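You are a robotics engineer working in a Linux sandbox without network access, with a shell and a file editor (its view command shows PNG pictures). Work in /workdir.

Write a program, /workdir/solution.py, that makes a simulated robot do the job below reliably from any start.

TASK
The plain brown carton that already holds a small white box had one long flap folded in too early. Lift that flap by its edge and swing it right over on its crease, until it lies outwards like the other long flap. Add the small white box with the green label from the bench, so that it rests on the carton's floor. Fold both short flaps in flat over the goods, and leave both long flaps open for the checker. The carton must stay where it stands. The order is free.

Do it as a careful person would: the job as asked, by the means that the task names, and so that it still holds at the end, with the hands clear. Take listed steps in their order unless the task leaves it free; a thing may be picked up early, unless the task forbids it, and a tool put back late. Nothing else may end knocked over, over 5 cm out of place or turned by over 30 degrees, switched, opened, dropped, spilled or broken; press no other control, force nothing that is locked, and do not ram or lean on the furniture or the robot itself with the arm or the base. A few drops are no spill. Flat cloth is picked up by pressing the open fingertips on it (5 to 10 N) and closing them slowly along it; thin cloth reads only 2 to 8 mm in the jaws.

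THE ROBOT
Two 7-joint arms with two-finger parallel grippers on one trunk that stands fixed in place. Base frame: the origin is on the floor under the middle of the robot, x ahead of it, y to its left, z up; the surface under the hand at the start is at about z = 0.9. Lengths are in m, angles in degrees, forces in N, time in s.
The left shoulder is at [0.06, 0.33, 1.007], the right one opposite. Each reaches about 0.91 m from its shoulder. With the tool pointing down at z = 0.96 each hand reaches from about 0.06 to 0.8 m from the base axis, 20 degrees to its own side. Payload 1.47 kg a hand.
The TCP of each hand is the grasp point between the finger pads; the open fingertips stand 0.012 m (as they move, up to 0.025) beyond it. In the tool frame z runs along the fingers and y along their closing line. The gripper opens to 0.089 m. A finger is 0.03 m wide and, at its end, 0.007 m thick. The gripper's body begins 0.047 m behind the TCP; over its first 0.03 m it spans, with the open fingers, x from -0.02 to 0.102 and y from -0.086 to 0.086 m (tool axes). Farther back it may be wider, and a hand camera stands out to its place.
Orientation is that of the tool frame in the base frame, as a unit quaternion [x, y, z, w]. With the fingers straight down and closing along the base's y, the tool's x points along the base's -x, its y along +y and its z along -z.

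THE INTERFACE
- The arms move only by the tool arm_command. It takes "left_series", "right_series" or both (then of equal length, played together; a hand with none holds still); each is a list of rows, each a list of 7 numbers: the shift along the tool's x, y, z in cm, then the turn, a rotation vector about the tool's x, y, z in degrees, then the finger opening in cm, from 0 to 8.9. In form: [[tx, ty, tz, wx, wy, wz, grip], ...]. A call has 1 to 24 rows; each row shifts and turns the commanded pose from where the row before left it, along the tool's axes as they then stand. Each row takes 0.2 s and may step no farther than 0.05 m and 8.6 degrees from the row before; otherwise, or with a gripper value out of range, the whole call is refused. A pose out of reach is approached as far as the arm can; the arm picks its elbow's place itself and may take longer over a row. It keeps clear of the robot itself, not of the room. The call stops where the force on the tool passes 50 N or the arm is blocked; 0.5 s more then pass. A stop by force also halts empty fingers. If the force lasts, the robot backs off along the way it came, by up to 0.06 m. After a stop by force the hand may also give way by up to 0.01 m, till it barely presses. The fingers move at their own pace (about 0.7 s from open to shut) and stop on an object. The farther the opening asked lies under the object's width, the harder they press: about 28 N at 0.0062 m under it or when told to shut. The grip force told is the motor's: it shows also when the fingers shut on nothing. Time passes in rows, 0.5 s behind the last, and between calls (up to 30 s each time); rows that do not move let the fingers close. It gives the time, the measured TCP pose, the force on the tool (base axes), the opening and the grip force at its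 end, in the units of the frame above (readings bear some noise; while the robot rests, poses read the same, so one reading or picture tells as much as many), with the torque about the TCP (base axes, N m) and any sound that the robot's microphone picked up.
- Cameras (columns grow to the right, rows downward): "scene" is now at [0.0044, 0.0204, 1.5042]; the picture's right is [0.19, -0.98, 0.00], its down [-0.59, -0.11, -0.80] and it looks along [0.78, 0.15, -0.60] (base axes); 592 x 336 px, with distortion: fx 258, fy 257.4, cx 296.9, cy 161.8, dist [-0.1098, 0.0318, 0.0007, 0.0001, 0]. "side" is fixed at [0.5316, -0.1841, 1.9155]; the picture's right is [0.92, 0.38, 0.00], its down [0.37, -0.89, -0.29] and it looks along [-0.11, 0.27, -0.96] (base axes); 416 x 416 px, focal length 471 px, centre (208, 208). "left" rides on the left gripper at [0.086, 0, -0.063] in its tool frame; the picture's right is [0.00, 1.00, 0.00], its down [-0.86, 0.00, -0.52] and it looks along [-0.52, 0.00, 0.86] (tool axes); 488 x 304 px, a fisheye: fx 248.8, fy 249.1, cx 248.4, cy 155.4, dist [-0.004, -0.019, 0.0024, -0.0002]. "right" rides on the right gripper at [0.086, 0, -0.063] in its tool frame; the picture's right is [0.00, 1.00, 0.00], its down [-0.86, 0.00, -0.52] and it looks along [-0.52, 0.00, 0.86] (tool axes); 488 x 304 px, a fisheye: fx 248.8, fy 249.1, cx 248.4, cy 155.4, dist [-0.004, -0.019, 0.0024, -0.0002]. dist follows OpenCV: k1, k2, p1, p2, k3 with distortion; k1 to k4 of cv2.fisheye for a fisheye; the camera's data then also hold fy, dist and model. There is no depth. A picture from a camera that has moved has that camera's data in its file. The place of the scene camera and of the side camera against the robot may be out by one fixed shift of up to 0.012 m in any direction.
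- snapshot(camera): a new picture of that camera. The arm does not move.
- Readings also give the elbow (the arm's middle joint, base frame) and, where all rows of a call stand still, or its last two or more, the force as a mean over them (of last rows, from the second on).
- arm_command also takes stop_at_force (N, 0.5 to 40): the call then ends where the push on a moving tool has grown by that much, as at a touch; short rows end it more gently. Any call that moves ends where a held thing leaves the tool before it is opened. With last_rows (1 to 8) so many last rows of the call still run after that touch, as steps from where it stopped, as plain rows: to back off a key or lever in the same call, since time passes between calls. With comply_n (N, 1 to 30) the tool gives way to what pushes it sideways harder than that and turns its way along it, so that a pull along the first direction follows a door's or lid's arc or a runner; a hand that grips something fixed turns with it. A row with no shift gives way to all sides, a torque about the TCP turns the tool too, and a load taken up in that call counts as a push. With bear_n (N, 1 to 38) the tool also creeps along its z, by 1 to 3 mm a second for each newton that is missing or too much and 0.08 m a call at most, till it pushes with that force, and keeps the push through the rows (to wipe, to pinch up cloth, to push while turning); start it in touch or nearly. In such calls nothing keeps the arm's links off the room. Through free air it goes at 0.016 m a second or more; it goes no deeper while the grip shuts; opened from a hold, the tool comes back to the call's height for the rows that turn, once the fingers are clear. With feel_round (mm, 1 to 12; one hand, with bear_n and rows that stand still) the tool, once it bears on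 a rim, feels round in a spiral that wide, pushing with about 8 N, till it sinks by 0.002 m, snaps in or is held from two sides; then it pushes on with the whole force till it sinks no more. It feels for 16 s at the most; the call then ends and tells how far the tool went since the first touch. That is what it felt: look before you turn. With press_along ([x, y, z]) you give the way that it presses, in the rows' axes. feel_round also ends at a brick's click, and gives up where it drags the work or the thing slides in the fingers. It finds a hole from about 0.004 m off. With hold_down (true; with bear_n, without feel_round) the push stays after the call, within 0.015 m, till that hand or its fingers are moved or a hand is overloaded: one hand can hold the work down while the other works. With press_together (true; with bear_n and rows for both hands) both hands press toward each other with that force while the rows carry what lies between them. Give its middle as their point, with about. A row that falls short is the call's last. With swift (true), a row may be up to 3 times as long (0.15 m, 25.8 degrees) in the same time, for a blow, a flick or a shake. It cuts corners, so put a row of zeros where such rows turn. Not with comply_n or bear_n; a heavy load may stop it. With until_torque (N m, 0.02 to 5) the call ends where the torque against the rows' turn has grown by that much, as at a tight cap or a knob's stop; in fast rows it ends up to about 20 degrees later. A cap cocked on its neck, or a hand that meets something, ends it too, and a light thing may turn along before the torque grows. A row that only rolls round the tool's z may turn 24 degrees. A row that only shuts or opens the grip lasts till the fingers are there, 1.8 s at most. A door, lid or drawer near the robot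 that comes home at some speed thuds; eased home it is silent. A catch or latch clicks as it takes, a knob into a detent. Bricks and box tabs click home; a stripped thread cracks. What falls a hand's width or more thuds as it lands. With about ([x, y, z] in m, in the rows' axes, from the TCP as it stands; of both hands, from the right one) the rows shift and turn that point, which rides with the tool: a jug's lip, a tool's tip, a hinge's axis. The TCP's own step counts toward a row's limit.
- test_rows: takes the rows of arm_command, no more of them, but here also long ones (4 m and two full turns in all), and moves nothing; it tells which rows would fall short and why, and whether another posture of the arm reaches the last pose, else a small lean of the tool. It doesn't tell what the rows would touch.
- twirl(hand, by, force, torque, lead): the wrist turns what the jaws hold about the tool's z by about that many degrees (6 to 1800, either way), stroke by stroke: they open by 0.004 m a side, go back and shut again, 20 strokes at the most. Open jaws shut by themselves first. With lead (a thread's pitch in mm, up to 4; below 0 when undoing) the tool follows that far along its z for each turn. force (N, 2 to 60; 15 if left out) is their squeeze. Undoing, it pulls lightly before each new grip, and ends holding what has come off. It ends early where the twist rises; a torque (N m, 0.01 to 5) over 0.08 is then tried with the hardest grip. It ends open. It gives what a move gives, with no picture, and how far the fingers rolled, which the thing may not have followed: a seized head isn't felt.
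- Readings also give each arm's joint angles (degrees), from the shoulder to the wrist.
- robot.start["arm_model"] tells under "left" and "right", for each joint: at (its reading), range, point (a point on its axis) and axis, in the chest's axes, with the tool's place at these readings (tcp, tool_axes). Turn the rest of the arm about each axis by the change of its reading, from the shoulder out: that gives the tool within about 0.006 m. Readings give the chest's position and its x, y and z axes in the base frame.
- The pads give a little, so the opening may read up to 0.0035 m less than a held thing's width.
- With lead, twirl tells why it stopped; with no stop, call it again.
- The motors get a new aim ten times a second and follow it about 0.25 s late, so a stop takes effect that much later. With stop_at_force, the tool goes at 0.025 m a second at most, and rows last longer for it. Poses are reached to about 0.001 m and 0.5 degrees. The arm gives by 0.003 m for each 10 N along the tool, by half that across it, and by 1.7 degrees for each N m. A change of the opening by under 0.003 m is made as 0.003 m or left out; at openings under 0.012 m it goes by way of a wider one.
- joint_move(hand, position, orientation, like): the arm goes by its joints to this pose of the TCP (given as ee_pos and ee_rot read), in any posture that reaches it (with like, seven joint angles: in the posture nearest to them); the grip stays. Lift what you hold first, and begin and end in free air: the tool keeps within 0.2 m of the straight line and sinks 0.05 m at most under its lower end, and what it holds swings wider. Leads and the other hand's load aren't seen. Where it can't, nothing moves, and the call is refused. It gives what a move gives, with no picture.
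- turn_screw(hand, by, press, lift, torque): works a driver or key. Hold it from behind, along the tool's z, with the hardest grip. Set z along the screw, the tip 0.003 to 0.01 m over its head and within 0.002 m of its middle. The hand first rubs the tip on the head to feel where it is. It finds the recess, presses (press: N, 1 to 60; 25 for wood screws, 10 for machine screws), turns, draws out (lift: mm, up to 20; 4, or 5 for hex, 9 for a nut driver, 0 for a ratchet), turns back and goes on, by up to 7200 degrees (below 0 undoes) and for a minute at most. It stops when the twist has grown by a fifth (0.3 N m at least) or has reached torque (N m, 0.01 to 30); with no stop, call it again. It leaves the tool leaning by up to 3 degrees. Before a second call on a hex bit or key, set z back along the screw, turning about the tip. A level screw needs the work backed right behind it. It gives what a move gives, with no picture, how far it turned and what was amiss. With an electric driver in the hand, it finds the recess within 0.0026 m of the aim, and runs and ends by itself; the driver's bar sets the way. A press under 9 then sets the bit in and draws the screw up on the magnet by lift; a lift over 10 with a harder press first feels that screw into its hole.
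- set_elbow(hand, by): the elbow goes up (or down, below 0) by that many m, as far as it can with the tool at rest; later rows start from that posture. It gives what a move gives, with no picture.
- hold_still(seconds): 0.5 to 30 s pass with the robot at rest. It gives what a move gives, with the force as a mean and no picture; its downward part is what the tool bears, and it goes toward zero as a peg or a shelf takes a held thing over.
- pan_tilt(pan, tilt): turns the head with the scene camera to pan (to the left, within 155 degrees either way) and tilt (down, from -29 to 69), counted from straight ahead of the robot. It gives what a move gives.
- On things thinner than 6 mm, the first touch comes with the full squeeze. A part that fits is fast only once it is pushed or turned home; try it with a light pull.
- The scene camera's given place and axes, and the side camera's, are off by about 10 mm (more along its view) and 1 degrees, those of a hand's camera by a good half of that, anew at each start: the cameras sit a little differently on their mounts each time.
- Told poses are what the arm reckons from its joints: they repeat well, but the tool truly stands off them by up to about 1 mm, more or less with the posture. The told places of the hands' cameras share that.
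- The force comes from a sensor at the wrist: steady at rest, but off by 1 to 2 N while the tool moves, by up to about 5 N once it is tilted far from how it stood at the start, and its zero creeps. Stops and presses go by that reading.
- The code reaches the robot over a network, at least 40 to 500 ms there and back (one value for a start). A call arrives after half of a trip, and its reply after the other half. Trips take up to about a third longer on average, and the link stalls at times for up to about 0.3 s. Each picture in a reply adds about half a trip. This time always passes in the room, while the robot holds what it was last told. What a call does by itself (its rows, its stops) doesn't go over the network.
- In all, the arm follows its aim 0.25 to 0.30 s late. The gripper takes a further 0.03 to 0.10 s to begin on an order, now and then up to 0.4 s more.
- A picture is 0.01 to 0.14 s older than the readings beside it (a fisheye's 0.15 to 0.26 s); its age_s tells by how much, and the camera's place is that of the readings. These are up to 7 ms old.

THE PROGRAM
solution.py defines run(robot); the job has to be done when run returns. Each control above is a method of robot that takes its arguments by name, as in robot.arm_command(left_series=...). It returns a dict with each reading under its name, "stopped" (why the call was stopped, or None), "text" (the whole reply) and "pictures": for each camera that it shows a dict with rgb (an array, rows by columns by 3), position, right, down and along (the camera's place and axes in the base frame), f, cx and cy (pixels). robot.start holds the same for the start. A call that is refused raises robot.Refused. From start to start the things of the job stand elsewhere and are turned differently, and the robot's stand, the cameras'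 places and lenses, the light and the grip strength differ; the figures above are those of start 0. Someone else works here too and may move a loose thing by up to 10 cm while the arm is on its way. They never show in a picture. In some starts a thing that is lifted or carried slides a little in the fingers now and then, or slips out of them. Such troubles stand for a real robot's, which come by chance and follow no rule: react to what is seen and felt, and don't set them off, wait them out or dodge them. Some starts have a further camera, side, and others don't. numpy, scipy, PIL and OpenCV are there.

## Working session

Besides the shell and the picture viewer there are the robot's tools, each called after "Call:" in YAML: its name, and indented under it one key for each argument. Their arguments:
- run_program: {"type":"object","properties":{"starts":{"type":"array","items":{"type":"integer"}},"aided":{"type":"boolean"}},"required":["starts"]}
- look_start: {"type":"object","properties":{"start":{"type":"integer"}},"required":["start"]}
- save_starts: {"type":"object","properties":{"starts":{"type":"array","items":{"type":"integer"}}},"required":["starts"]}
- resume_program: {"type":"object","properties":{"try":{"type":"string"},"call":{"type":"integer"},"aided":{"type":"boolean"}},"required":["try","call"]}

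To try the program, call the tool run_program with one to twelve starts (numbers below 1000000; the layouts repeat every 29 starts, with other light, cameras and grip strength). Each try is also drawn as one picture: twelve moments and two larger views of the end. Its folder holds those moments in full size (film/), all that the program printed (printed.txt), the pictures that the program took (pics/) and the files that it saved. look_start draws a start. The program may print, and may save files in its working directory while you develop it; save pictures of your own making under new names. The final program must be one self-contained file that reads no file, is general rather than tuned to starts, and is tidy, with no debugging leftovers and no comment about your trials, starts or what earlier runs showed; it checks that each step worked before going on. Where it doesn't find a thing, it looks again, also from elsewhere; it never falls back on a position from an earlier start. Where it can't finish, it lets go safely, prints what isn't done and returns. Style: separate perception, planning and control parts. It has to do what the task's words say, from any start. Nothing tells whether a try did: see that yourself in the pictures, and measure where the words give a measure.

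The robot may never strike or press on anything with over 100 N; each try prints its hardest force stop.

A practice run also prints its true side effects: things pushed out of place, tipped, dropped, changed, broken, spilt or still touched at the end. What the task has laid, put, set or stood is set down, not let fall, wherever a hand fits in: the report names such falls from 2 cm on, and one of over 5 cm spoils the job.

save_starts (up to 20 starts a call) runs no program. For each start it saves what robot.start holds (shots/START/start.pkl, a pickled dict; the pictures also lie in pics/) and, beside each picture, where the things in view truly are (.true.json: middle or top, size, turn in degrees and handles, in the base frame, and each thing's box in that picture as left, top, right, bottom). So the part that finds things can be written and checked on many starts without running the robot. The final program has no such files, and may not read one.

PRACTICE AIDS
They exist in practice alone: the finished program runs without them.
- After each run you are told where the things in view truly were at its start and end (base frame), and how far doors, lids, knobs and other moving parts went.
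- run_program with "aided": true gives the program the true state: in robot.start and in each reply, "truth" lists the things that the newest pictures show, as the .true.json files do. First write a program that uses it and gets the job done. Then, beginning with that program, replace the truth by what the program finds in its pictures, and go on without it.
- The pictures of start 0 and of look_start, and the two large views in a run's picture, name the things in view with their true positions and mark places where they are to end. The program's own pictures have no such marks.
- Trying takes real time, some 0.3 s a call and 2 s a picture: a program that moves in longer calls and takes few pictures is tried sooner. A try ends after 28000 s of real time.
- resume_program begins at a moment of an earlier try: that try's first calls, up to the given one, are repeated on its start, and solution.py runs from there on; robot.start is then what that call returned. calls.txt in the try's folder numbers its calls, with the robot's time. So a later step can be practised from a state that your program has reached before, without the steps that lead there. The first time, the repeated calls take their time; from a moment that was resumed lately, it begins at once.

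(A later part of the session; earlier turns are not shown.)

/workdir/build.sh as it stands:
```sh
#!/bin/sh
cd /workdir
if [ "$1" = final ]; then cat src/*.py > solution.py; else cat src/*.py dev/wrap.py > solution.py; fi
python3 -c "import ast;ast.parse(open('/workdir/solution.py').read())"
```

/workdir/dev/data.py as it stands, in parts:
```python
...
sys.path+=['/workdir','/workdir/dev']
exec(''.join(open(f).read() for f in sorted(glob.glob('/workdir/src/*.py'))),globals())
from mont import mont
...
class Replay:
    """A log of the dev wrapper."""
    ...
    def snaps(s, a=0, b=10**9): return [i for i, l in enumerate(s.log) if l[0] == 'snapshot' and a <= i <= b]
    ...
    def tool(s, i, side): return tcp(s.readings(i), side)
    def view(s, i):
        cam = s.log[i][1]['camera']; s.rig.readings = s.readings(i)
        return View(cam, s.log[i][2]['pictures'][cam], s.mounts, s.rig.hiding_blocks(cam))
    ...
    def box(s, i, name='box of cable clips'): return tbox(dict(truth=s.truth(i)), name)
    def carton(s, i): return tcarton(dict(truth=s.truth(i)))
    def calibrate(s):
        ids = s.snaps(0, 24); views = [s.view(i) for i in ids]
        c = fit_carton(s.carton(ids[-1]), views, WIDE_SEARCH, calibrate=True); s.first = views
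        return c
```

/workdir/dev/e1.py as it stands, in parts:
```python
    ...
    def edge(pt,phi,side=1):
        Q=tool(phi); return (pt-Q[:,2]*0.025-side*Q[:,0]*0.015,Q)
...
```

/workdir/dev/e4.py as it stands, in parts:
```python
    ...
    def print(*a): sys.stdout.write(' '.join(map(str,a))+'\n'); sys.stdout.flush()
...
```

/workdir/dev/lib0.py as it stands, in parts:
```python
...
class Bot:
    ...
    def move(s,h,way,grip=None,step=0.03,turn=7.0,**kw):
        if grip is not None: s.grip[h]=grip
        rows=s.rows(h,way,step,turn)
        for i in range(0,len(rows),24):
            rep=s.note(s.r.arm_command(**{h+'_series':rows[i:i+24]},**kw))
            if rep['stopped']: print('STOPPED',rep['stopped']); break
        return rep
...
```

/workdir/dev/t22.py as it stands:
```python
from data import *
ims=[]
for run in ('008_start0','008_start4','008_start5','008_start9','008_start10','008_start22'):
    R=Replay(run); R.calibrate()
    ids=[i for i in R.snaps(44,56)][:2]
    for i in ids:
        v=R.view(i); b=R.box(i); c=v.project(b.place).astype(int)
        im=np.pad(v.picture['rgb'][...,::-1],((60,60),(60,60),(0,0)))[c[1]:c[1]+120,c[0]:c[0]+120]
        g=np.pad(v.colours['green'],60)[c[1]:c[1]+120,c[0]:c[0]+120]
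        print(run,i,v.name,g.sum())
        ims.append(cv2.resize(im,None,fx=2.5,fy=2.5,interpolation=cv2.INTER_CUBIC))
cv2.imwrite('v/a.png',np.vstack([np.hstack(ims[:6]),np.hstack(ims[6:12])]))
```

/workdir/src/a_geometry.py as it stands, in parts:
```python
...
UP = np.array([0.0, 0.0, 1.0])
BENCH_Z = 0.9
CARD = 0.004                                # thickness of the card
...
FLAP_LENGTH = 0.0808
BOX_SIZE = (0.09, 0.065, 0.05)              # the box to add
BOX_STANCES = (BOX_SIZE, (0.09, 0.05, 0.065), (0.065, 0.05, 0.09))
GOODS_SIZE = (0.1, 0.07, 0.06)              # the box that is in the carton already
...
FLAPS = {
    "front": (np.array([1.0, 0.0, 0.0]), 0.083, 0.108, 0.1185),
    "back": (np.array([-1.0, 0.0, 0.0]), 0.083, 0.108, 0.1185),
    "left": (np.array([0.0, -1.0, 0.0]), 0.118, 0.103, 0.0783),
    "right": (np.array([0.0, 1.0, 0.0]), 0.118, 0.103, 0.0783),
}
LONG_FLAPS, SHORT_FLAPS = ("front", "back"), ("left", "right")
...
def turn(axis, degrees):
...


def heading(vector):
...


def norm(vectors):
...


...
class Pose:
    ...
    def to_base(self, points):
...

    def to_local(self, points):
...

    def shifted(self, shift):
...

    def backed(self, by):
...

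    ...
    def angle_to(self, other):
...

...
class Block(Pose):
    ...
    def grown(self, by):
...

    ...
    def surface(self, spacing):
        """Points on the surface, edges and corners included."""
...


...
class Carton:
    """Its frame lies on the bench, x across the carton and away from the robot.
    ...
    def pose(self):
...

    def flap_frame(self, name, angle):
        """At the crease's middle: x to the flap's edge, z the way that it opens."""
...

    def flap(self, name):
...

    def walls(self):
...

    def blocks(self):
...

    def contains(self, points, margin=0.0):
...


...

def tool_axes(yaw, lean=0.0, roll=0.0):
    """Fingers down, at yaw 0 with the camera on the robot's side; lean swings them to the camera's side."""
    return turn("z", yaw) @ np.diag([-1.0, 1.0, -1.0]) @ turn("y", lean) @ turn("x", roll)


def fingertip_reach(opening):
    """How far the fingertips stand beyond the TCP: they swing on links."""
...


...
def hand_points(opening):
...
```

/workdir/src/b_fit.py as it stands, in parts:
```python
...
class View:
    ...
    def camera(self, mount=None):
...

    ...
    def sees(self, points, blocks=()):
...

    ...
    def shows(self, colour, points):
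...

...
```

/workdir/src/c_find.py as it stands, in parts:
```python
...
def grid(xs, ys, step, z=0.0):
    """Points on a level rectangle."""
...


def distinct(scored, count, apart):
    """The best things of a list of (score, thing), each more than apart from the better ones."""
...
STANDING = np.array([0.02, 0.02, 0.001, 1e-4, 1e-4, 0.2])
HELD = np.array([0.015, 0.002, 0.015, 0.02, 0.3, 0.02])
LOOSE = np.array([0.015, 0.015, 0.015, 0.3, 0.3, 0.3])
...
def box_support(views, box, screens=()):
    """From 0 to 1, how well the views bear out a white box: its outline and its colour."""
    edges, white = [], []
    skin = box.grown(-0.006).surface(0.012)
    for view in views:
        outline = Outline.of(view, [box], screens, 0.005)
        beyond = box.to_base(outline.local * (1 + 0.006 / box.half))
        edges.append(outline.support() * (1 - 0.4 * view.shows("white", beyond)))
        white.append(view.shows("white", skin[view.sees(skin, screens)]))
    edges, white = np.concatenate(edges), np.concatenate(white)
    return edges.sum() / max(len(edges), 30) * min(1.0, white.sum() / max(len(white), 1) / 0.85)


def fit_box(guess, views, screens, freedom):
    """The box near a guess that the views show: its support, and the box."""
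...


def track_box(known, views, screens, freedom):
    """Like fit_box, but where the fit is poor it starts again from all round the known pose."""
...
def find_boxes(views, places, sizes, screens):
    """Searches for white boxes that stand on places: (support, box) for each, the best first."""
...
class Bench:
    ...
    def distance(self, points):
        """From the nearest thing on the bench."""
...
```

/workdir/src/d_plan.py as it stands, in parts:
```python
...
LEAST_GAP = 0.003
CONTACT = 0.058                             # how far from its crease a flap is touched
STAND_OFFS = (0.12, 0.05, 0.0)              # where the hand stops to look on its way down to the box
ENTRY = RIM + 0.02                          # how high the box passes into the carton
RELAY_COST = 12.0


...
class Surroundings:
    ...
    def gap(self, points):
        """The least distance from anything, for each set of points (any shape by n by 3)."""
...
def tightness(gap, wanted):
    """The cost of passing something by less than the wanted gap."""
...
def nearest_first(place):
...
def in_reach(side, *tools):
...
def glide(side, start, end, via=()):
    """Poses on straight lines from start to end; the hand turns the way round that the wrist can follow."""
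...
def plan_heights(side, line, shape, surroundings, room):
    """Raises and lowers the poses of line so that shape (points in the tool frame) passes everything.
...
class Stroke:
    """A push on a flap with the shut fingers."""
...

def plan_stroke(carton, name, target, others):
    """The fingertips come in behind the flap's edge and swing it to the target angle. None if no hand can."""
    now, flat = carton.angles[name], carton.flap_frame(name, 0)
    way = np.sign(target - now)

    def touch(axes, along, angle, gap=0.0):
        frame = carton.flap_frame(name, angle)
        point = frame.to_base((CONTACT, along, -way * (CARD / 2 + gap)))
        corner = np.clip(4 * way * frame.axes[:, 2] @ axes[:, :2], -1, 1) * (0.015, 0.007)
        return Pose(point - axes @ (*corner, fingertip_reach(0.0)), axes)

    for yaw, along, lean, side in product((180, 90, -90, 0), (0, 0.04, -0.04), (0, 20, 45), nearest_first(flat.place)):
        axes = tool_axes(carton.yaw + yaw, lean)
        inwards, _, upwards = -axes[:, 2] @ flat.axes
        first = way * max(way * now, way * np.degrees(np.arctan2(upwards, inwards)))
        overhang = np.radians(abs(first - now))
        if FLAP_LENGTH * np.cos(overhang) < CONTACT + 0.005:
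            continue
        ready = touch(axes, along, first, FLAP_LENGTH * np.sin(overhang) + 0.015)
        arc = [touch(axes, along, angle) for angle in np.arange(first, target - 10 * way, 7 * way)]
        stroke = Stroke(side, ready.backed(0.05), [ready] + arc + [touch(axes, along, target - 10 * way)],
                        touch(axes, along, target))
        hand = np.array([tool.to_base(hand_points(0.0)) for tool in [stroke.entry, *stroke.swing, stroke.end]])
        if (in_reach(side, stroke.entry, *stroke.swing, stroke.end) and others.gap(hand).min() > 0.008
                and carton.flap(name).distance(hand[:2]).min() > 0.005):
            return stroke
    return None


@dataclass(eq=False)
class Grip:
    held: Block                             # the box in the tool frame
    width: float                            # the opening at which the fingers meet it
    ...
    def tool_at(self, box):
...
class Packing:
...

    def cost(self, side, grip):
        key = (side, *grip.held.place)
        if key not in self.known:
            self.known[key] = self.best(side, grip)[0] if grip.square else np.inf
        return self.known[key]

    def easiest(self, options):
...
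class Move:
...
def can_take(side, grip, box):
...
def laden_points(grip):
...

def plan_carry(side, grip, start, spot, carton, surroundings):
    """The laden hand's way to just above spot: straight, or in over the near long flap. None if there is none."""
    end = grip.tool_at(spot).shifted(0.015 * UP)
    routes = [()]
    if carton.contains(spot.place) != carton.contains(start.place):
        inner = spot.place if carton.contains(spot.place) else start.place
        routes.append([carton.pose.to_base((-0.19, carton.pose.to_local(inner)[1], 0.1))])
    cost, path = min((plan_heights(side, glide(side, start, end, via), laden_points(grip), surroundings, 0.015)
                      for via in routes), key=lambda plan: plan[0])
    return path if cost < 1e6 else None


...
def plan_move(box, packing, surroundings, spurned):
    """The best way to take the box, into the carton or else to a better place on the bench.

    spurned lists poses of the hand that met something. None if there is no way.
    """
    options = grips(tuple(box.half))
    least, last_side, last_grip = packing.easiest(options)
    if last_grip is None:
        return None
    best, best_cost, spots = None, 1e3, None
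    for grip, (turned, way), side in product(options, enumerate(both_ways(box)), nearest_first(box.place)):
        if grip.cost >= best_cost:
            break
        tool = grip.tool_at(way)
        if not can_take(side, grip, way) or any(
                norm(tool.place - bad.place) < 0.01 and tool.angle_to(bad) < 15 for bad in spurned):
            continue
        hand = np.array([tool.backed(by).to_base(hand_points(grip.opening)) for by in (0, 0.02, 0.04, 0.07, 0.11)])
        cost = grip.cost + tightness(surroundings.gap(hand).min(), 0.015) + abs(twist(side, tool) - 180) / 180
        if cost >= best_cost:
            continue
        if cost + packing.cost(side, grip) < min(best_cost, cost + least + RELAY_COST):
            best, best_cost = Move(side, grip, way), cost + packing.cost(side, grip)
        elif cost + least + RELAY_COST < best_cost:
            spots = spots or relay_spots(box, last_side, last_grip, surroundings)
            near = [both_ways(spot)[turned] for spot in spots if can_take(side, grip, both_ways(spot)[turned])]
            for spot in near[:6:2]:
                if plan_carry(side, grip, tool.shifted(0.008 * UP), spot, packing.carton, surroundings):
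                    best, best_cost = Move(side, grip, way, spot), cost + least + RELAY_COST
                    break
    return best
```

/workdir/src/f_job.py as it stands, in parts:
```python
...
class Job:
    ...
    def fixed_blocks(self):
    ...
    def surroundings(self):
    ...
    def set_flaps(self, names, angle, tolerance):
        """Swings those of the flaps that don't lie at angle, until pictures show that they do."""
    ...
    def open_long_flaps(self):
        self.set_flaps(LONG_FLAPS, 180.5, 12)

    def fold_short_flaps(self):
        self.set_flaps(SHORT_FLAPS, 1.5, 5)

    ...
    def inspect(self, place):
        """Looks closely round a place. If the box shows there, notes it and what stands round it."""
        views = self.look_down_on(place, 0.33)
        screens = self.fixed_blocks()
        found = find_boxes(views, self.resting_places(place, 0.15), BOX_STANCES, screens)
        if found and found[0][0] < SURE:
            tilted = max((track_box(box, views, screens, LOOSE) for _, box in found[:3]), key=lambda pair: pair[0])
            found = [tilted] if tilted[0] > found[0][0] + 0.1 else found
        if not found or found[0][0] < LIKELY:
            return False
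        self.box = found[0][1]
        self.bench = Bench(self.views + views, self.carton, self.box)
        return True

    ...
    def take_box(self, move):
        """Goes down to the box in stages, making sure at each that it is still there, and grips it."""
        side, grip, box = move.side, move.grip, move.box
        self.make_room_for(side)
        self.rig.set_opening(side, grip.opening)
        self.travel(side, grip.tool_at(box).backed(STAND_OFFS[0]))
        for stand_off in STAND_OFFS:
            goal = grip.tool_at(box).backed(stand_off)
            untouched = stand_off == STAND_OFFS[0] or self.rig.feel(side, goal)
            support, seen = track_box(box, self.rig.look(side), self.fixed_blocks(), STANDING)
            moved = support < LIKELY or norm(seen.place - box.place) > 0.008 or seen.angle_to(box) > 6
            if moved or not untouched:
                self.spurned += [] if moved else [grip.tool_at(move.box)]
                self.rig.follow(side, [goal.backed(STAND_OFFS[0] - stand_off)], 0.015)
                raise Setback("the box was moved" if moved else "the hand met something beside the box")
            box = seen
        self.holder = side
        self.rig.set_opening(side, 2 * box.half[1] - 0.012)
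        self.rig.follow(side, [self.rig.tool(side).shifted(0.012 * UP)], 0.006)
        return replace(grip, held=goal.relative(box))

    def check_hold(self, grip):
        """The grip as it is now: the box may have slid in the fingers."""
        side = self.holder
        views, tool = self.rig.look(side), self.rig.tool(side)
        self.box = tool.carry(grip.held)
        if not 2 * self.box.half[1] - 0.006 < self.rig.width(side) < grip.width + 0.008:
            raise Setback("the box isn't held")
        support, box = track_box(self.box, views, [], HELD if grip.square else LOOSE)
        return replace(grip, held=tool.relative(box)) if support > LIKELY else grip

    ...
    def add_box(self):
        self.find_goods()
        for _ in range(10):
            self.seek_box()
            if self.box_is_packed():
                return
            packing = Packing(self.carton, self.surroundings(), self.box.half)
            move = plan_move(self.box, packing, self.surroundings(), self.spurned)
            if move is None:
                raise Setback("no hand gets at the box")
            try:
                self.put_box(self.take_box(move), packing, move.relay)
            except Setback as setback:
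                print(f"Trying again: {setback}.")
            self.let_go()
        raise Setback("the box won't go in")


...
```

View /workdir/v/a.png

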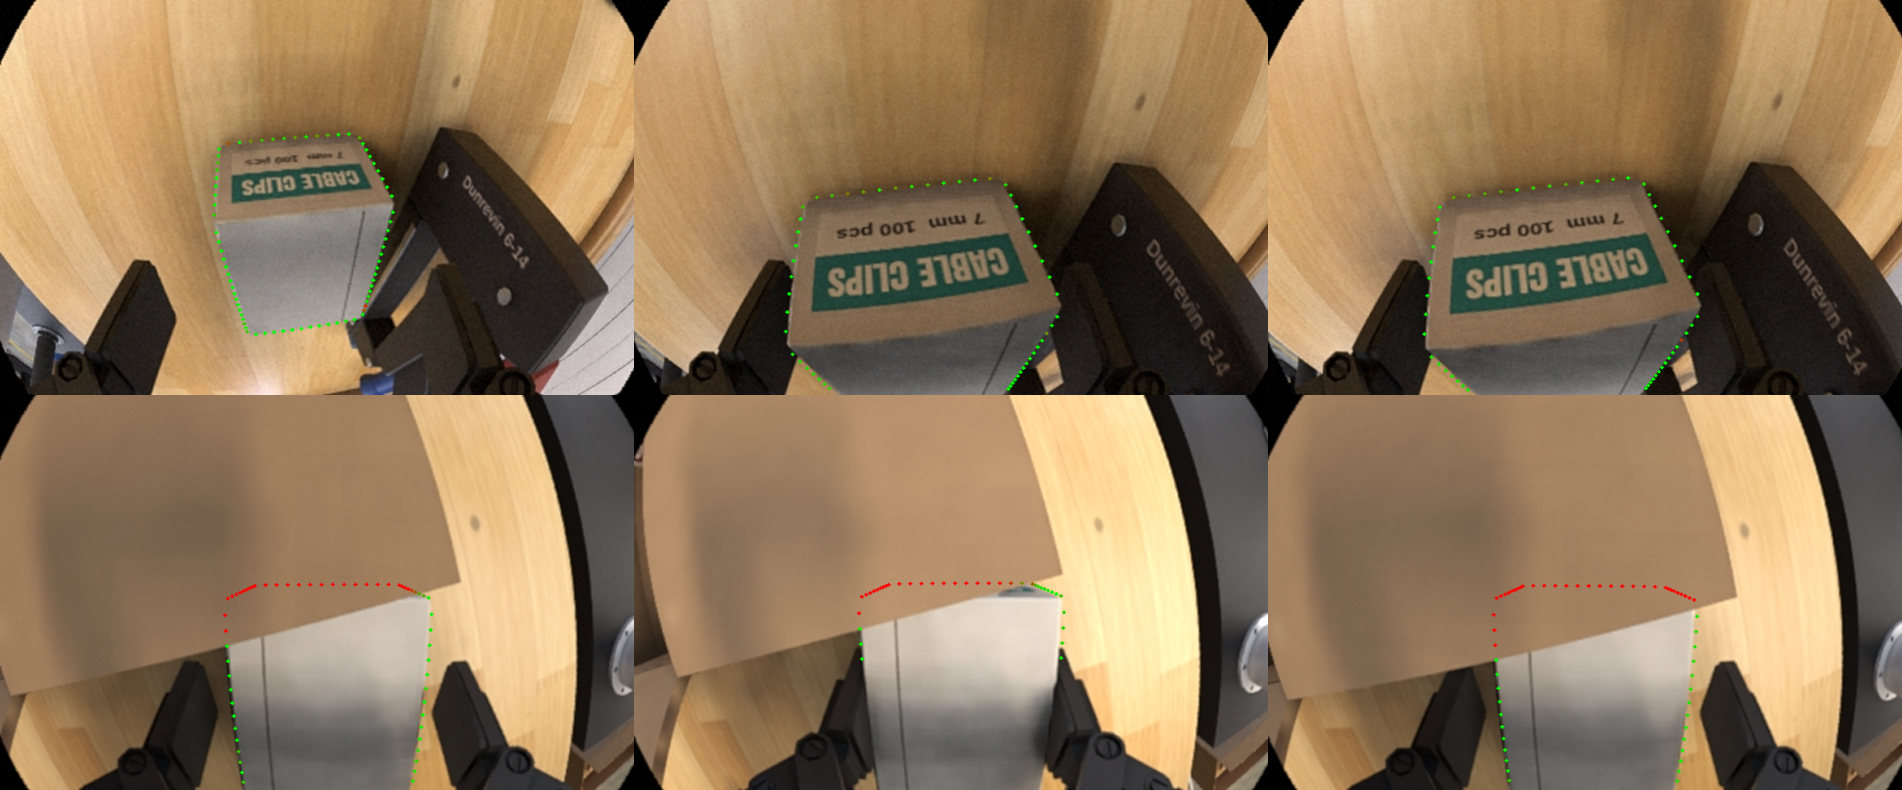

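```bash
cd /workdir && sed -n '/#94 STOP/,$p' runs/008_start9/out.txt | cut -c1-220 | head -22; sed -i 's/^cv2.imwrite.*/cv2.imwrite("v\/a.png",np.vstack([np.hstack(ims[:6]),np.hstack(ims[6:12])]))/; s/fx=2.5,fy=2.5/fx=1,fy=1/; s/ims.append(cv2.resize(im,None,/ims.append(cv2.resize(im,(300,300),/' dev/t22.py; sed -i 's/R.snaps(44,56)\]\[:2\]/R.snaps(46,58)][:2]/' dev/t22.py; timeout 300 python3 -u dev/t22.py; python3 - <<'EOF'
import pickle
L=pickle.load(open('/workdir/runs/008_start9/log.pkl','rb'))
print(L[94][2]['text'][:700])
EOF
```

```text
      #94 STOP left stopped in row 9 (left hand): the held thing left the tool; the comman [0.382, 0.096, 1.0391] [0.5, 0.2, 0.1] 0.0528 []
  #94 follow -> False (0.0s)P([0.382, 0.096, 1.039] y169 z[-0.0, -0.0, -1.0]) wanted P([0.53, -0.027, 1.074] y120 z[-0.0, -0.0, -1.0])
    !! check_hold: the box isn't held
  !! put_box: the box isn't held
#96 t204 > let_go
#98 t209 > seek_box
  #98 t209 > inspect [0.382, 0.096, 1.017]
    #104 find_boxes -> [[0.954, Box([0.3987, 0.1395, 0.925] y-4 tilt0 h50)], [0.954, Box([0.3987, 0.1395, 0.925] y176 tilt0 h50)], [0.634, Box([0.3977, 0.132, 0.9325] y-4 tilt0 h65)]..19] (1.2s)  TRUE [0.399, 0.14, 0.925
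#104 plan_move -> Move(left Grip([0.0, 0.0, 0.0187] z[0.0, 0.0, -1.0] o0.089 c0.0) P([0.399, 0.139, 0.944] y176 z[0.0, 0.0, -1.0]) relay=None) (4.9s)
#104 t217 > take_box Move(left Grip([0.0, 0.0, 0.0187] z[0.0, 0.0, -1.0] o0.089 c0.0) P([0.399, 0.139, 0.944] y176 z[0.0, 0.0, -1.0]) relay=None)
  #108 track_box -> [0.955, Box([0.3983, 0.1396, 0.925] y176 tilt0 h50)] (0.0s)  TRUE [0.399, 0.14, 0.925] y176.0 tilt0
  #111 track_box -> [0.949, Box([0.398, 0.14, 0.925] y175 tilt0 h50)] (0.0s)  TRUE [0.399, 0.14, 0.925] y176.0 tilt0
  #114 track_box -> [0.931, Box([0.3981, 0.1398, 0.925] y175 tilt0 h50)] (0.0s)  TRUE [0.399, 0.14, 0.925] y176.0 tilt0
#116 t246 > put_box Grip([0.0002, 0.0001, 0.0187] z[0.0, 0.0, -1.0] o0.089 c0.0) Packing None
    #118 track_box -> [0.940, Box([0.397, 0.1396, 0.9349] y176 tilt0 h50)] (0.1s)  TRUE [0.399, 0.14, 0.936] y176.0 tilt0
  #118 check_hold -> Grip([-0.0001, 0.0005, 0.0198] z[0.01, 0.0, -1.0] o0.089 c0.0) (0.1s)  TRUE [0.399, 0.14, 0.936] y176.0 tilt0
  #118 plan_carry -> [P([0.397, 0.14, 0.955] y175 z[-0.0, -0.0, -1.0]), P([0.397, 0.14, 1.038] y175 z[-0.0, -0.0, -1.0]), P([0.39, 0.12, 1.038] y168 z[-0.0, -0.0, -1.0])..22] (0.5s)
    #122 track_box -> [0.893, Box([0.5298, -0.0269, 0.9655] y59 tilt1 h50)] (0.0s)  TRUE [0.529, -0.027, 0.967] y59.0 tilt1
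  #122 check_hold -> Grip([0.0008, -0.0007, 0.0239] z[-0.0, -0.01, -1.0] o0.089 c0.0) (0.1s)  TRUE [0.529, -0.027, 0.967] y59.0 tilt1
  #122 plan_carry -> [P([0.53, -0.026, 0.989] y59 z[-0.0, 0.01, -1.0]), P([0.53, -0.026, 0.968] y59 z[-0.0, 0.01, -1.0]), P([0.53, -0.025, 0.968] y60 z[0.0, -0.01, -1.0])] (0.0s)
      #124 STOP left stopped in row 16 (left hand): the force on the tool changed by as muc [0.5302, -0.0256, 0.9516] [0.8, -0.5, -0.1] 0.064 []
  #124 follow -> False (0.0s)P([0.53, -0.026, 0.952] y59 z[-0.0, -0.01, -1.0]) wanted P([0.53, -0.025, 0.945] y60 z[0.0, -0.01, -1.0])
008_start0 49 left 0.0
008_start0 52 left 0.0
008_start4 48 left 0.0
008_start4 51 left 0.0
008_start5 48 left 0.0
008_start5 51 left 0.0
008_start9 48 left 0.0
008_start9 51 left 0.0
008_start10 48 left 0.0
008_start10 51 left 0.0
008_start22 48 left 0.0
008_start22 51 left 0.0
t: 202.6
left_ee_pos: [0.382, 0.096, 1.0391]
left_ee_rot: [0.995, -0.099, -0.001, 0.002]
left_force: [0.5, 0.2, 0.1]
left_ft_torque: [-0.03, 0.09, 0.0]
left_width: 0.0528
left_grip_force: 0.1
left_joint angles: [18.7, -16.3, 15.0, 121.2, 4.6, 74.6, 20.6]
left_elbow: [0.0239, 0.3281, 1.302]
right_ee_pos: [0.2999, -0.4605, 1.2696]
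right_ee_rot: [0.705, 0.71, 0.002, 0.0]
right_force: [0.1, 0.0, -0.1]
right_ft_torque: [0.0, 0.01, 0.0]
right_width: 0.0
right_grip_force: 17.8
right_joint angles: [-5.8, -26.1, -12.9, 88.5, -6.0, 116.7, -110.6]
right_elbow: [-0.024, -0.3331, 1.2929]
left joints allow a turn about the tool's z of: [200.0, -160.0]
chest position: [-0.0002, -0.0, 1.0071]
chest axes: [[
```

View /workdir/v/a.png

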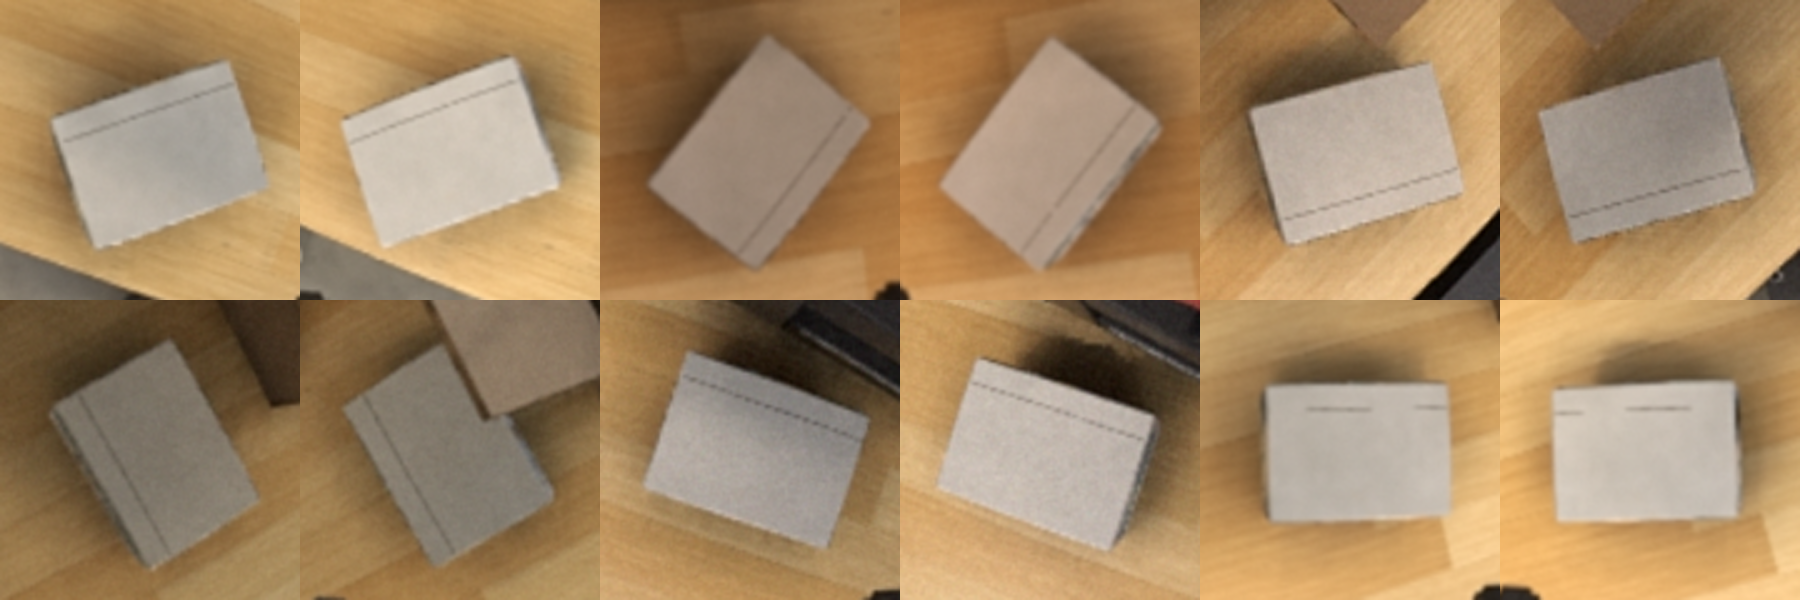

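```bash
cd /workdir && git init -q 2>/dev/null; cp -r src src_bak1 && python3 - <<'EOF'
import re
def sub(path, old, new):
    s=open(path).read(); assert s.count(old)==1,(path,old,s.count(old)); open(path,'w').write(s.replace(old,new))
A,B,C,D,E,F=['src/'+n for n in ('a_geometry.py','b_fit.py','c_find.py','d_plan.py','e_control.py','f_job.py')]
sub(A,'BOX_STANCES = (BOX_SIZE, (0.09, 0.05, 0.065), (0.065, 0.05, 0.09))','BOX_STANCES = (BOX_SIZE, (0.05, 0.065, 0.09), (0.09, 0.05, 0.065))      # flat, on its end, on its side')
sub(A,'''def tool_axes(''','''def restanced(box):
    """The same box with its axes named as in BOX_STANCES: z is the one that points upwards most."""
    upper = np.abs(box.axes[2]).argmax()
    stance = min(BOX_STANCES, key=lambda size: abs(size[2] - 2 * box.half[upper]))
    x, z = box.axes[:, np.abs(2 * box.half - stance[0]).argmin()], box.axes[:, upper] * np.sign(box.axes[2, upper])
    return Block(box.place, np.column_stack([x, np.cross(z, x), z]), np.array(stance) / 2)


def tool_axes(''')
sub(C,'''    """From 0 to 1, how well the views bear out a white box: its outline and its colour."""
    edges, white = [], []
    skin = box.grown(-0.006).surface(0.012)
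''','''    """From 0 to 1, how well the views bear out a white box: its outline, and the colour of its top."""
    edges, white = [], []
    top = box.grown(-0.006).surface(0.01)
    top = top[top[:, 2] > np.percentile(top[:, 2], 70) - 0.001]
''')
sub(C,'''        white.append(view.shows("white", skin[view.sees(skin, screens)]))
    edges, white = np.concatenate(edges), np.concatenate(white)
    return edges.sum() / max(len(edges), 30) * min(1.0, white.sum() / max(len(white), 1) / 0.85)
''','''        white.append(view.shows("white", top[view.sees(top, screens)]))
    edges, white = np.concatenate(edges), np.concatenate(white)
    return edges.sum() / max(len(edges), 30) * min(1.0, (white.sum() + 1) / (len(white) + 1) / 0.85)


def shows_label(views, box, screens):
    """Whether some view shows green on the box."""
    skin = box.grown(-0.002).surface(0.005)
    return any(np.sum(view.shows("green", skin[view.sees(skin, screens)]) > 0.5) > 10 for view in views)
''')
# strokes
sub(D,'''    for yaw, along, lean, side in product((180, 90, -90, 0), (0, 0.04, -0.04), (0, 20, 45), nearest_first(flat.place)):
        axes = tool_axes(carton.yaw + yaw, lean)
''','''    # The fingers' narrow sides come first: their backs have a step that catches the flap's edge.
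    for yaw, along, lean, side in product((0, 180, 90, -90), (0, 0.04, -0.04), (40, 20, 0, -20),
                                          nearest_first(flat.place)):
        axes = tool_axes(heading(way * flat.axes[:, 0]) + yaw, lean)
''')
sub(D,'''def plan_carry(side, grip, start, spot, carton, surroundings):
    """The laden hand's way to just above spot: straight, or in over the near long flap. None if there is none."""
    end = grip.tool_at(spot).shifted(0.015 * UP)
    routes = [()]
    if carton.contains(spot.place) != carton.contains(start.place):
        inner = spot.place if carton.contains(spot.place) else start.place
        routes.append([carton.pose.to_base((-0.19, carton.pose.to_local(inner)[1], 0.1))])
    cost, path = min((plan_heights(side, glide(side, start, end, via), laden_points(grip), surroundings, 0.015)
                      for via in routes), key=lambda plan: plan[0])
    return path if cost < 1e6 else None
''','''def way_out(start, shape, surroundings):
    """The nearest pose level with start from which shape (points in the tool frame) is free to rise."""
    def cost(shift):
        steps = np.vstack([np.outer((0.3, 0.6), shift), shift + np.outer(np.arange(0, 0.16, 0.02), UP)])
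        return norm(shift) / 0.02 + tightness(surroundings.gap(start.to_base(shape) + steps[:, None]), 0.01).sum()

    shifts = [turn("z", yaw) @ (length, 0, 0) for length in (0.015, 0.035, 0.06, 0.09) for yaw in range(0, 360, 45)]
    return start if cost(np.zeros(3)) < 10 else start.shifted(min([np.zeros(3)] + shifts, key=cost))


def plan_carry(side, grip, start, spot, carton, surroundings):
    """The laden hand's way to just above spot: straight, or in over the near long flap. None if there is none."""
    end, shape = grip.tool_at(spot).shifted(0.015 * UP), laden_points(grip)
    free, routes = start, [()]
    if norm((end.place - start.place)[:2]) > 0.03:
        free = way_out(start, shape, surroundings)
    if carton.contains(spot.place) != carton.contains(start.place):
        inner = spot.place if carton.contains(spot.place) else start.place
        routes.append([carton.pose.to_base((-0.19, carton.pose.to_local(inner)[1], 0.1))])
    lines = [glide(side, start, free)[:-1] + glide(side, free, end, via) for via in routes]
    cost, path = min((plan_heights(side, line, shape, surroundings, 0.015) for line in lines), key=lambda plan: plan[0])
    return path if cost < 1e6 else None
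''')
sub(D,'''    def cost(self, side, grip):
        key = (side, *grip.held.place)
        if key not in self.known:
            self.known[key] = self.best(side, grip)[0] if grip.square else np.inf
        return self.known[key]
''','''    def cost(self, side, grip):
        key = (side, *grip.held.place)
        if key not in self.known:
            self.known[key] = self.best(side, grip)[0] if grip.square else np.inf
        return self.known[key]
''')
sub(D,'''        if not can_take(side, grip, way) or any(
                norm(tool.place - bad.place) < 0.01 and tool.angle_to(bad) < 15 for bad in spurned):
            continue
''','''        if not can_take(side, grip, way):
            continue
''')
sub(D,'''        if cost >= best_cost:
            continue
        if cost + packing.cost(side, grip) < min(best_cost, cost + least + RELAY_COST):
            best, best_cost = Move(side, grip, way), cost + packing.cost(side, grip)
''','''        cost += 8 * sum(norm(tool.place - bad.place) < 0.012 and tool.angle_to(bad) < 20 for bad in spurned)
        if cost >= best_cost:
            continue
        lifted = tool.shifted(LIFT * UP)
        if (cost + packing.cost(side, grip) < min(best_cost, cost + least + RELAY_COST)
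                and plan_carry(side, grip, lifted, packing.best(side, grip)[1], packing.carton, surroundings)):
            best, best_cost = Move(side, grip, way), cost + packing.cost(side, grip)
''')
sub(D,'plan_carry(side, grip, tool.shifted(0.008 * UP), spot,','plan_carry(side, grip, lifted, spot,')
sub(D,'''RELAY_COST = 12.0
''','''LIFT = 0.011                                # how far the box is lifted to see whether it is held
RELAY_COST = 12.0
''')
sub(D,"spurned lists poses of the hand that met something.","spurned lists poses of the hand from which it didn't work.")
sub(F,'''                self.spurned += [] if moved else [grip.tool_at(move.box)]
''','')
sub(F,'self.rig.tool(side).shifted(0.012 * UP)], 0.006)','self.rig.tool(side).shifted(LIFT * UP)], 0.006)')
sub(F,'''                print(f"Trying again: {setback}.")
''','''                print(f"Trying again: {setback}.")
                self.spurned.append(move.grip.tool_at(move.box))
''')
sub(F,'track_box(self.box, views, [], HELD if grip.square else LOOSE)','track_box(self.box, views, self.fixed_blocks(), HELD if grip.square else LOOSE)')
sub(F,'        self.box = found[0][1]\n','        self.box = restanced(found[0][1])\n')
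EOF
cat > dev/t23.py <<'EOF'
from data import *
# support of true box and false candidates
for run in ('008_start0','008_start4','008_start5','008_start9','008_start10','008_start22'):
    R=Replay(run); R.calibrate()
    ids=R.snaps(26,44); views=[R.view(i) for i in ids]; c=R.carton(44); b=R.box(44)
    places = grid((0.15, 0.75), (-0.6, 0.7), 0.01, BENCH_Z).reshape(-1, 3)
    found = find_boxes(views, places[~c.contains(places)], BOX_STANCES, c.blocks())
    sc={id(x):s for s,x in found}
    print(run,[(round(sc[id(x)],2),x.place.round(2).tolist(),bool(shows_label(views,x,c.blocks())),'T' if norm(x.place-b.place)<0.01 else '') for x in distinct(found,4,0.1)])
    out=[]
    for i in R.snaps(46,130):
        v=R.view(i); b=R.box(i)
        if v.name=='scene' or norm(v.camera().place-b.place)>0.4: continue
        out.append('%.2f'%fit_box(b,[v],R.carton(i).blocks(),STANDING)[0]+('g' if shows_label([v],b,c.blocks()) else ''))
    print('   ',' '.join(out))
for x,y in ((0.53,-0.08),(0.63,-0.03),(0.58,-0.18),(0.63,-0.18)):
    for name,t,ang in (('back',180.5,dict(front=181,back=21,left=125,right=125)),('front',180.5,dict(front=21,back=181,left=125,right=125)),('left',2,dict(front=181,back=181,left=125,right=125)),('right',2,dict(front=181,back=181,left=2,right=125)),('left',2,dict(front=181,back=181,left=12,right=2)),('front',180.5,dict(front=190,back=181,left=125,right=125))):
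        c=Carton(np.array([x,y,0.9]),0,ang)
        s=plan_stroke(c,name,t,Surroundings([c.flap(o) for o in FLAPS if o!=name]+c.walls()))
        print(x,y,name,ang[name],s and (s.side,s.entry.place.round(3).tolist(),round(heading(-s.entry.axes[:,0])),s.entry.axes[:,2].round(2).tolist()))
EOF
timeout 550 python3 -u dev/t23.py
```

```text
008_start0 [(np.float64(0.79), [0.32, 0.42, 0.92], False, 'T'), (np.float64(0.58), [0.74, 0.32, 0.93], False, ''), (np.float64(0.32), [0.21, 0.2, 0.92], False, ''), (np.float64(0.31), [0.21, 0.07, 0.92], False, '')]
    0.93 0.94 0.94 0.90g 0.95g 0.90g 0.96g 0.86 0.83 0.72 0.70 0.69
008_start4 [(np.float64(0.89), [0.41, 0.28, 0.92], True, 'T'), (np.float64(0.51), [0.74, 0.22, 0.93], False, ''), (np.float64(0.32), [0.21, 0.17, 0.92], False, ''), (np.float64(0.29), [0.21, 0.05, 0.92], False, '')]
    0.95 0.88 0.90 0.98 0.97g 0.91g 0.99g 0.96 0.86 0.87 0.64
008_start5 [(np.float64(0.88), [0.34, 0.06, 0.92], False, 'T'), (np.float64(0.52), [0.72, 0.29, 0.92], False, ''), (np.float64(0.41), [0.22, 0.44, 0.93], False, ''), (np.float64(0.33), [0.22, 0.21, 0.93], False, '')]
    0.87 0.93 1.00 0.99 0.96 0.91 0.96 0.99 0.82 0.73 0.46
008_start9 [(np.float64(0.92), [0.46, 0.12, 0.92], True, 'T'), (np.float64(0.59), [0.74, 0.32, 0.93], False, ''), (np.float64(0.33), [0.22, 0.46, 0.94], False, ''), (np.float64(0.31), [0.21, 0.2, 0.92], False, '')]
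    0.90 0.95 0.90 0.97 0.93 0.92 0.85 0.84 0.89 0.91 0.94 0.95 0.92g 0.86g 0.97 0.97 0.97 0.95 0.95 0.93g 0.94g 0.90g 0.75g
008_start10 [(np.float64(0.88), [0.47, 0.48, 0.92], False, 'T'), (np.float64(0.62), [0.75, 0.33, 0.93], False, ''), (np.float64(0.42), [0.22, 0.45, 0.93], False, ''), (np.float64(0.33), [0.4, -0.6, 0.93], False, '')]
    0.95 0.87 0.92 0.90 0.92 0.96 0.88 0.92 0.89 0.93 0.95 0.88 0.93 0.90 0.92 0.95 0.84 0.89 0.90 0.95 0.95 0.79 0.89 0.89 0.95 0.96
008_start22 [(np.float64(0.88), [0.5, 0.2, 0.92], False, 'T'), (np.float64(0.52), [0.29, 0.66, 0.93], False, ''), (np.float64(0.3), [0.31, 0.5, 0.92], False, ''), (np.float64(0.28), [0.31, 0.09, 0.93], False, '')]
    0.86 0.89 0.95 0.67 0.94 0.95 0.99 0.98 0.88 0.53 0.84 0.92 0.98 0.99 0.96 0.48 0.83 0.87 0.99 0.97 0.85 0.31
0.53 -0.08 back 21 ('right', [0.473, -0.08, 1.064], 180, [0.64, -0.0, -0.77])
0.53 -0.08 front 21 None
0.53 -0.08 left 125 ('left', [0.53, 0.144, 1.088], 90, [-0.0, -0.64, -0.77])
0.53 -0.08 right 125 ('right', [0.53, -0.304, 1.088], -90, [-0.0, 0.64, -0.77])
0.53 -0.08 left 12 ('left', [0.53, 0.021, 1.098], 90, [-0.0, -0.64, -0.77])
0.53 -0.08 front 190 None
0.63 -0.03 back 21 ('right', [0.573, -0.03, 1.064], 180, [0.64, -0.0, -0.77])
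0.63 -0.03 front 21 None
0.63 -0.03 left 125 ('left', [0.63, 0.194, 1.088], 90, [-0.0, -0.64, -0.77])
0.63 -0.03 right 125 ('right', [0.63, -0.254, 1.088], -90, [-0.0, 0.64, -0.77])
0.63 -0.03 left 12 ('left', [0.63, 0.071, 1.098], 90, [-0.0, -0.64, -0.77])
0.63 -0.03 front 190 None
0.58 -0.18 back 21 ('right', [0.523, -0.18, 1.064], 180, [0.64, -0.0, -0.77])
0.58 -0.18 front 21 None
0.58 -0.18 left 125 ('left', [0.58, 0.044, 1.088], 90, [-0.0, -0.64, -0.77])
0.58 -0.18 right 125 ('right', [0.58, -0.404, 1.088], -90, [-0.0, 0.64, -0.77])
0.58 -0.18 left 12 ('left', [0.58, -0.079, 1.098], 90, [-0.0, -0.64, -0.77])
0.58 -0.18 front 190 None
0.63 -0.18 back 21 ('right', [0.573, -0.18, 1.064], 180, [0.64, -0.0, -0.77])
0.63 -0.18 front 21 None
0.63 -0.18 left 125 ('left', [0.63, 0.044, 1.088], 90, [-0.0, -0.64, -0.77])
0.63 -0.18 right 125 ('right', [0.63, -0.404, 1.088], -90, [-0.0, 0.64, -0.77])
0.63 -0.18 left 12 ('left', [0.63, -0.079, 1.098], 90, [-0.0, -0.64, -0.77])
0.63 -0.18 front 190 None
```

```bash
cd /workdir && cat > dev/ed.py <<'EOF'
def sub(path, old, new):
    s=open(path).read(); assert s.count(old)==1,(path,old,s.count(old)); open(path,'w').write(s.replace(old,new))
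def between(path, a, b, new):
    s=open(path).read(); assert s.count(a)==1,(a,s.count(a)); i=s.index(a); j=s.index(b,i+1) if b else len(s); open(path,'w').write(s[:i]+new+s[j:])
A,B,C,D,E,F=['/workdir/src/'+n for n in ('a_geometry.py','b_fit.py','c_find.py','d_plan.py','e_control.py','f_job.py')]
EOF
python3 - <<'EOF'
exec(open('/workdir/dev/ed.py').read())
between(D,'def plan_stroke(','@dataclass(eq=False)','''def plan_stroke(carton, name, target, others):
    """The fingertips come in behind the flap's edge and swing it to the target angle. None if no hand can."""
    now, flat = carton.angles[name], carton.flap_frame(name, 0)
    way = np.sign(target - now)

    def touch(axes, along, angle):
        """The flap's edge rests on the fingers' side or, once it leans away from them, their tips on its face."""
        frame = carton.flap_frame(name, angle)
        push = way * frame.axes[:, 2] @ axes
        point = frame.to_base((FLAP_LENGTH, along, -way * CARD / 2))
        point += BITE * (axes[:, 2] if push[2] < 0 else -frame.axes[:, 0])
        corner = np.clip(4 * push[:2], -1, 1) * (0.015, 0.007)
        return Pose(point - axes @ (*corner, fingertip_reach(0.0)), axes)

    # The fingers' narrow sides come first: their backs have a step that catches the flap's edge.
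    for spin, along, lean, side in product((0, 180, 90, -90), (0, 0.05, -0.05), (40, 20, 0, 60),
                                           nearest_first(flat.place)):
        axes = tool_axes(heading(way * flat.axes[:, 0]), lean) @ turn("z", spin)
        if way * carton.flap_frame(name, now).axes[:, 2] @ axes[:, 2] < -0.7:
            continue
        swing = [touch(axes, along, angle) for angle in np.arange(now - 12 * way, target - 12 * way, 6 * way)]
        stroke = Stroke(side, swing[0].backed(0.05), swing + [touch(axes, along, target - 10 * way)],
                        touch(axes, along, target))
        poses = [stroke.entry, *stroke.swing, stroke.end]
        hand = np.array([tool.to_base(hand_points(0.0)) for tool in poses])
        if (in_reach(side, *poses) and others.gap(hand).min() > 0.008
                and carton.flap(name).distance(hand[:2]).min() > 0.005):
            return stroke
    return None


''')
sub(D,'CONTACT = 0.058                             # how far from its crease a flap is touched','BITE = 0.02                                 # how far the fingertips reach past a flap\'s edge')
sub(F,'self.set_flaps(SHORT_FLAPS, 1.5, 5)','self.set_flaps(SHORT_FLAPS, 1.5, 4)')
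sub(F,'self.set_flaps(LONG_FLAPS, 180.5, 12)','self.set_flaps(LONG_FLAPS, 180.5, 4.5)')
EOF
sed -i '2,16d' dev/t23.py; timeout 550 python3 -u dev/t23.py; ./build.sh
```

```text
  File "/workdir/dev/t23.py", line 2
    for name,t,ang in (('back',180.5,dict(front=181,back=21,left=125,right=125)),('front',180.5,dict(front=21,back=181,left=125,right=125)),('left',2,dict(front=181,back=181,left=125,right=125)),('right',2,dict(front=181,back=181,left=2,right=125)),('left',2,dict(front=181,back=181,left=12,right=2)),('front',180.5,dict(front=190,back=181,left=125,right=125))):
IndentationError: unexpected indent
```

```bash
cd /workdir && sed -i '1a for x,y in ((0.53,-0.08),(0.63,-0.03),(0.58,-0.18)):' dev/t23.py && sed -i "s/,('front',180.5,dict(front=190,back=181,left=125,right=125))/&,('back',180.5,dict(front=181,back=190,left=125,right=125)),('front',180.5,dict(front=170,back=181,left=125,right=125)),('left',125,dict(front=181,back=181,left=40,right=125))/" dev/t23.py; timeout 550 python3 -u dev/t23.py; ./build.sh
```

```text
0.53 -0.08 back 21 ('right', [0.487, -0.08, 1.051], 180, [0.64, -0.0, -0.77])
0.53 -0.08 front 21 None
0.53 -0.08 left 125 ('left', [0.53, 0.145, 1.089], 90, [-0.0, -0.64, -0.77])
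0.53 -0.08 right 125 ('right', [0.53, -0.305, 1.089], -90, [-0.0, 0.64, -0.77])
0.53 -0.08 left 12 ('left', [0.53, 0.02, 1.096], 90, [-0.0, -0.64, -0.77])
0.53 -0.08 front 190 ('right', [0.318, -0.08, 0.99], -180, [0.87, 0.0, -0.5])
0.53 -0.08 back 190 None
0.53 -0.08 front 170 ('right', [0.428, -0.08, 1.099], 0, [-0.64, 0.0, -0.77])
0.53 -0.08 left 40 ('right', [0.53, -0.081, 1.071], -90, [-0.0, 0.64, -0.77])
0.63 -0.03 back 21 ('right', [0.587, -0.03, 1.051], 180, [0.64, -0.0, -0.77])
0.63 -0.03 front 21 None
0.63 -0.03 left 125 ('left', [0.63, 0.195, 1.089], 90, [-0.0, -0.64, -0.77])
0.63 -0.03 right 125 ('right', [0.63, -0.255, 1.089], -90, [-0.0, 0.64, -0.77])
0.63 -0.03 left 12 ('left', [0.63, 0.07, 1.096], 90, [-0.0, -0.64, -0.77])
0.63 -0.03 front 190 ('right', [0.418, -0.03, 0.99], -180, [0.87, 0.0, -0.5])
0.63 -0.03 back 190 None
0.63 -0.03 front 170 ('right', [0.506, -0.03, 1.107], 0, [0.0, 0.0, -1.0])
0.63 -0.03 left 40 ('right', [0.63, -0.031, 1.071], -90, [-0.0, 0.64, -0.77])
0.58 -0.18 back 21 ('right', [0.537, -0.18, 1.051], 180, [0.64, -0.0, -0.77])
0.58 -0.18 front 21 None
0.58 -0.18 left 125 ('left', [0.58, 0.045, 1.089], 90, [-0.0, -0.64, -0.77])
0.58 -0.18 right 125 ('right', [0.58, -0.405, 1.089], -90, [-0.0, 0.64, -0.77])
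0.58 -0.18 left 12 ('left', [0.58, -0.08, 1.096], 90, [-0.0, -0.64, -0.77])
0.58 -0.18 front 190 ('right', [0.368, -0.18, 0.99], -180, [0.87, 0.0, -0.5])
0.58 -0.18 back 190 None
0.58 -0.18 front 170 ('right', [0.469, -0.18, 1.102], 0, [-0.34, 0.0, -0.94])
0.58 -0.18 left 40 ('right', [0.58, -0.181, 1.071], -90, [-0.0, 0.64, -0.77])
```

```bash
cd /workdir && python3 - <<'EOF'
exec(open('/workdir/dev/ed.py').read())
sub(D,'''    for spin, along, lean, side in product((0, 180, 90, -90), (0, 0.05, -0.05), (40, 20, 0, 60),
                                           nearest_first(flat.place)):
        axes = tool_axes(heading(way * flat.axes[:, 0]), lean) @ turn("z", spin)
''','''    for spin, roll, along, lean, side in product((0, 180, 90, -90), (0, 35, -35), (0, 0.05, -0.05), (40, 20, 0, 60),
                                                 nearest_first(flat.place)):
        axes = tool_axes(heading(way * flat.axes[:, 0]), lean, roll) @ turn("z", spin)
''')
EOF
timeout 550 python3 -u dev/t23.py | grep "front 21\|190"; ./build.sh
```

```text
0.53 -0.08 front 21 None
0.53 -0.08 front 190 ('right', [0.318, -0.08, 0.99], -180, [0.87, 0.0, -0.5])
0.53 -0.08 back 190 None
0.63 -0.03 front 21 None
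0.63 -0.03 front 190 ('right', [0.418, -0.03, 0.99], -180, [0.87, 0.0, -0.5])
0.63 -0.03 back 190 None
0.58 -0.18 front 21 None
0.58 -0.18 front 190 ('right', [0.368, -0.18, 0.99], -180, [0.87, 0.0, -0.5])
0.58 -0.18 back 190 None
```

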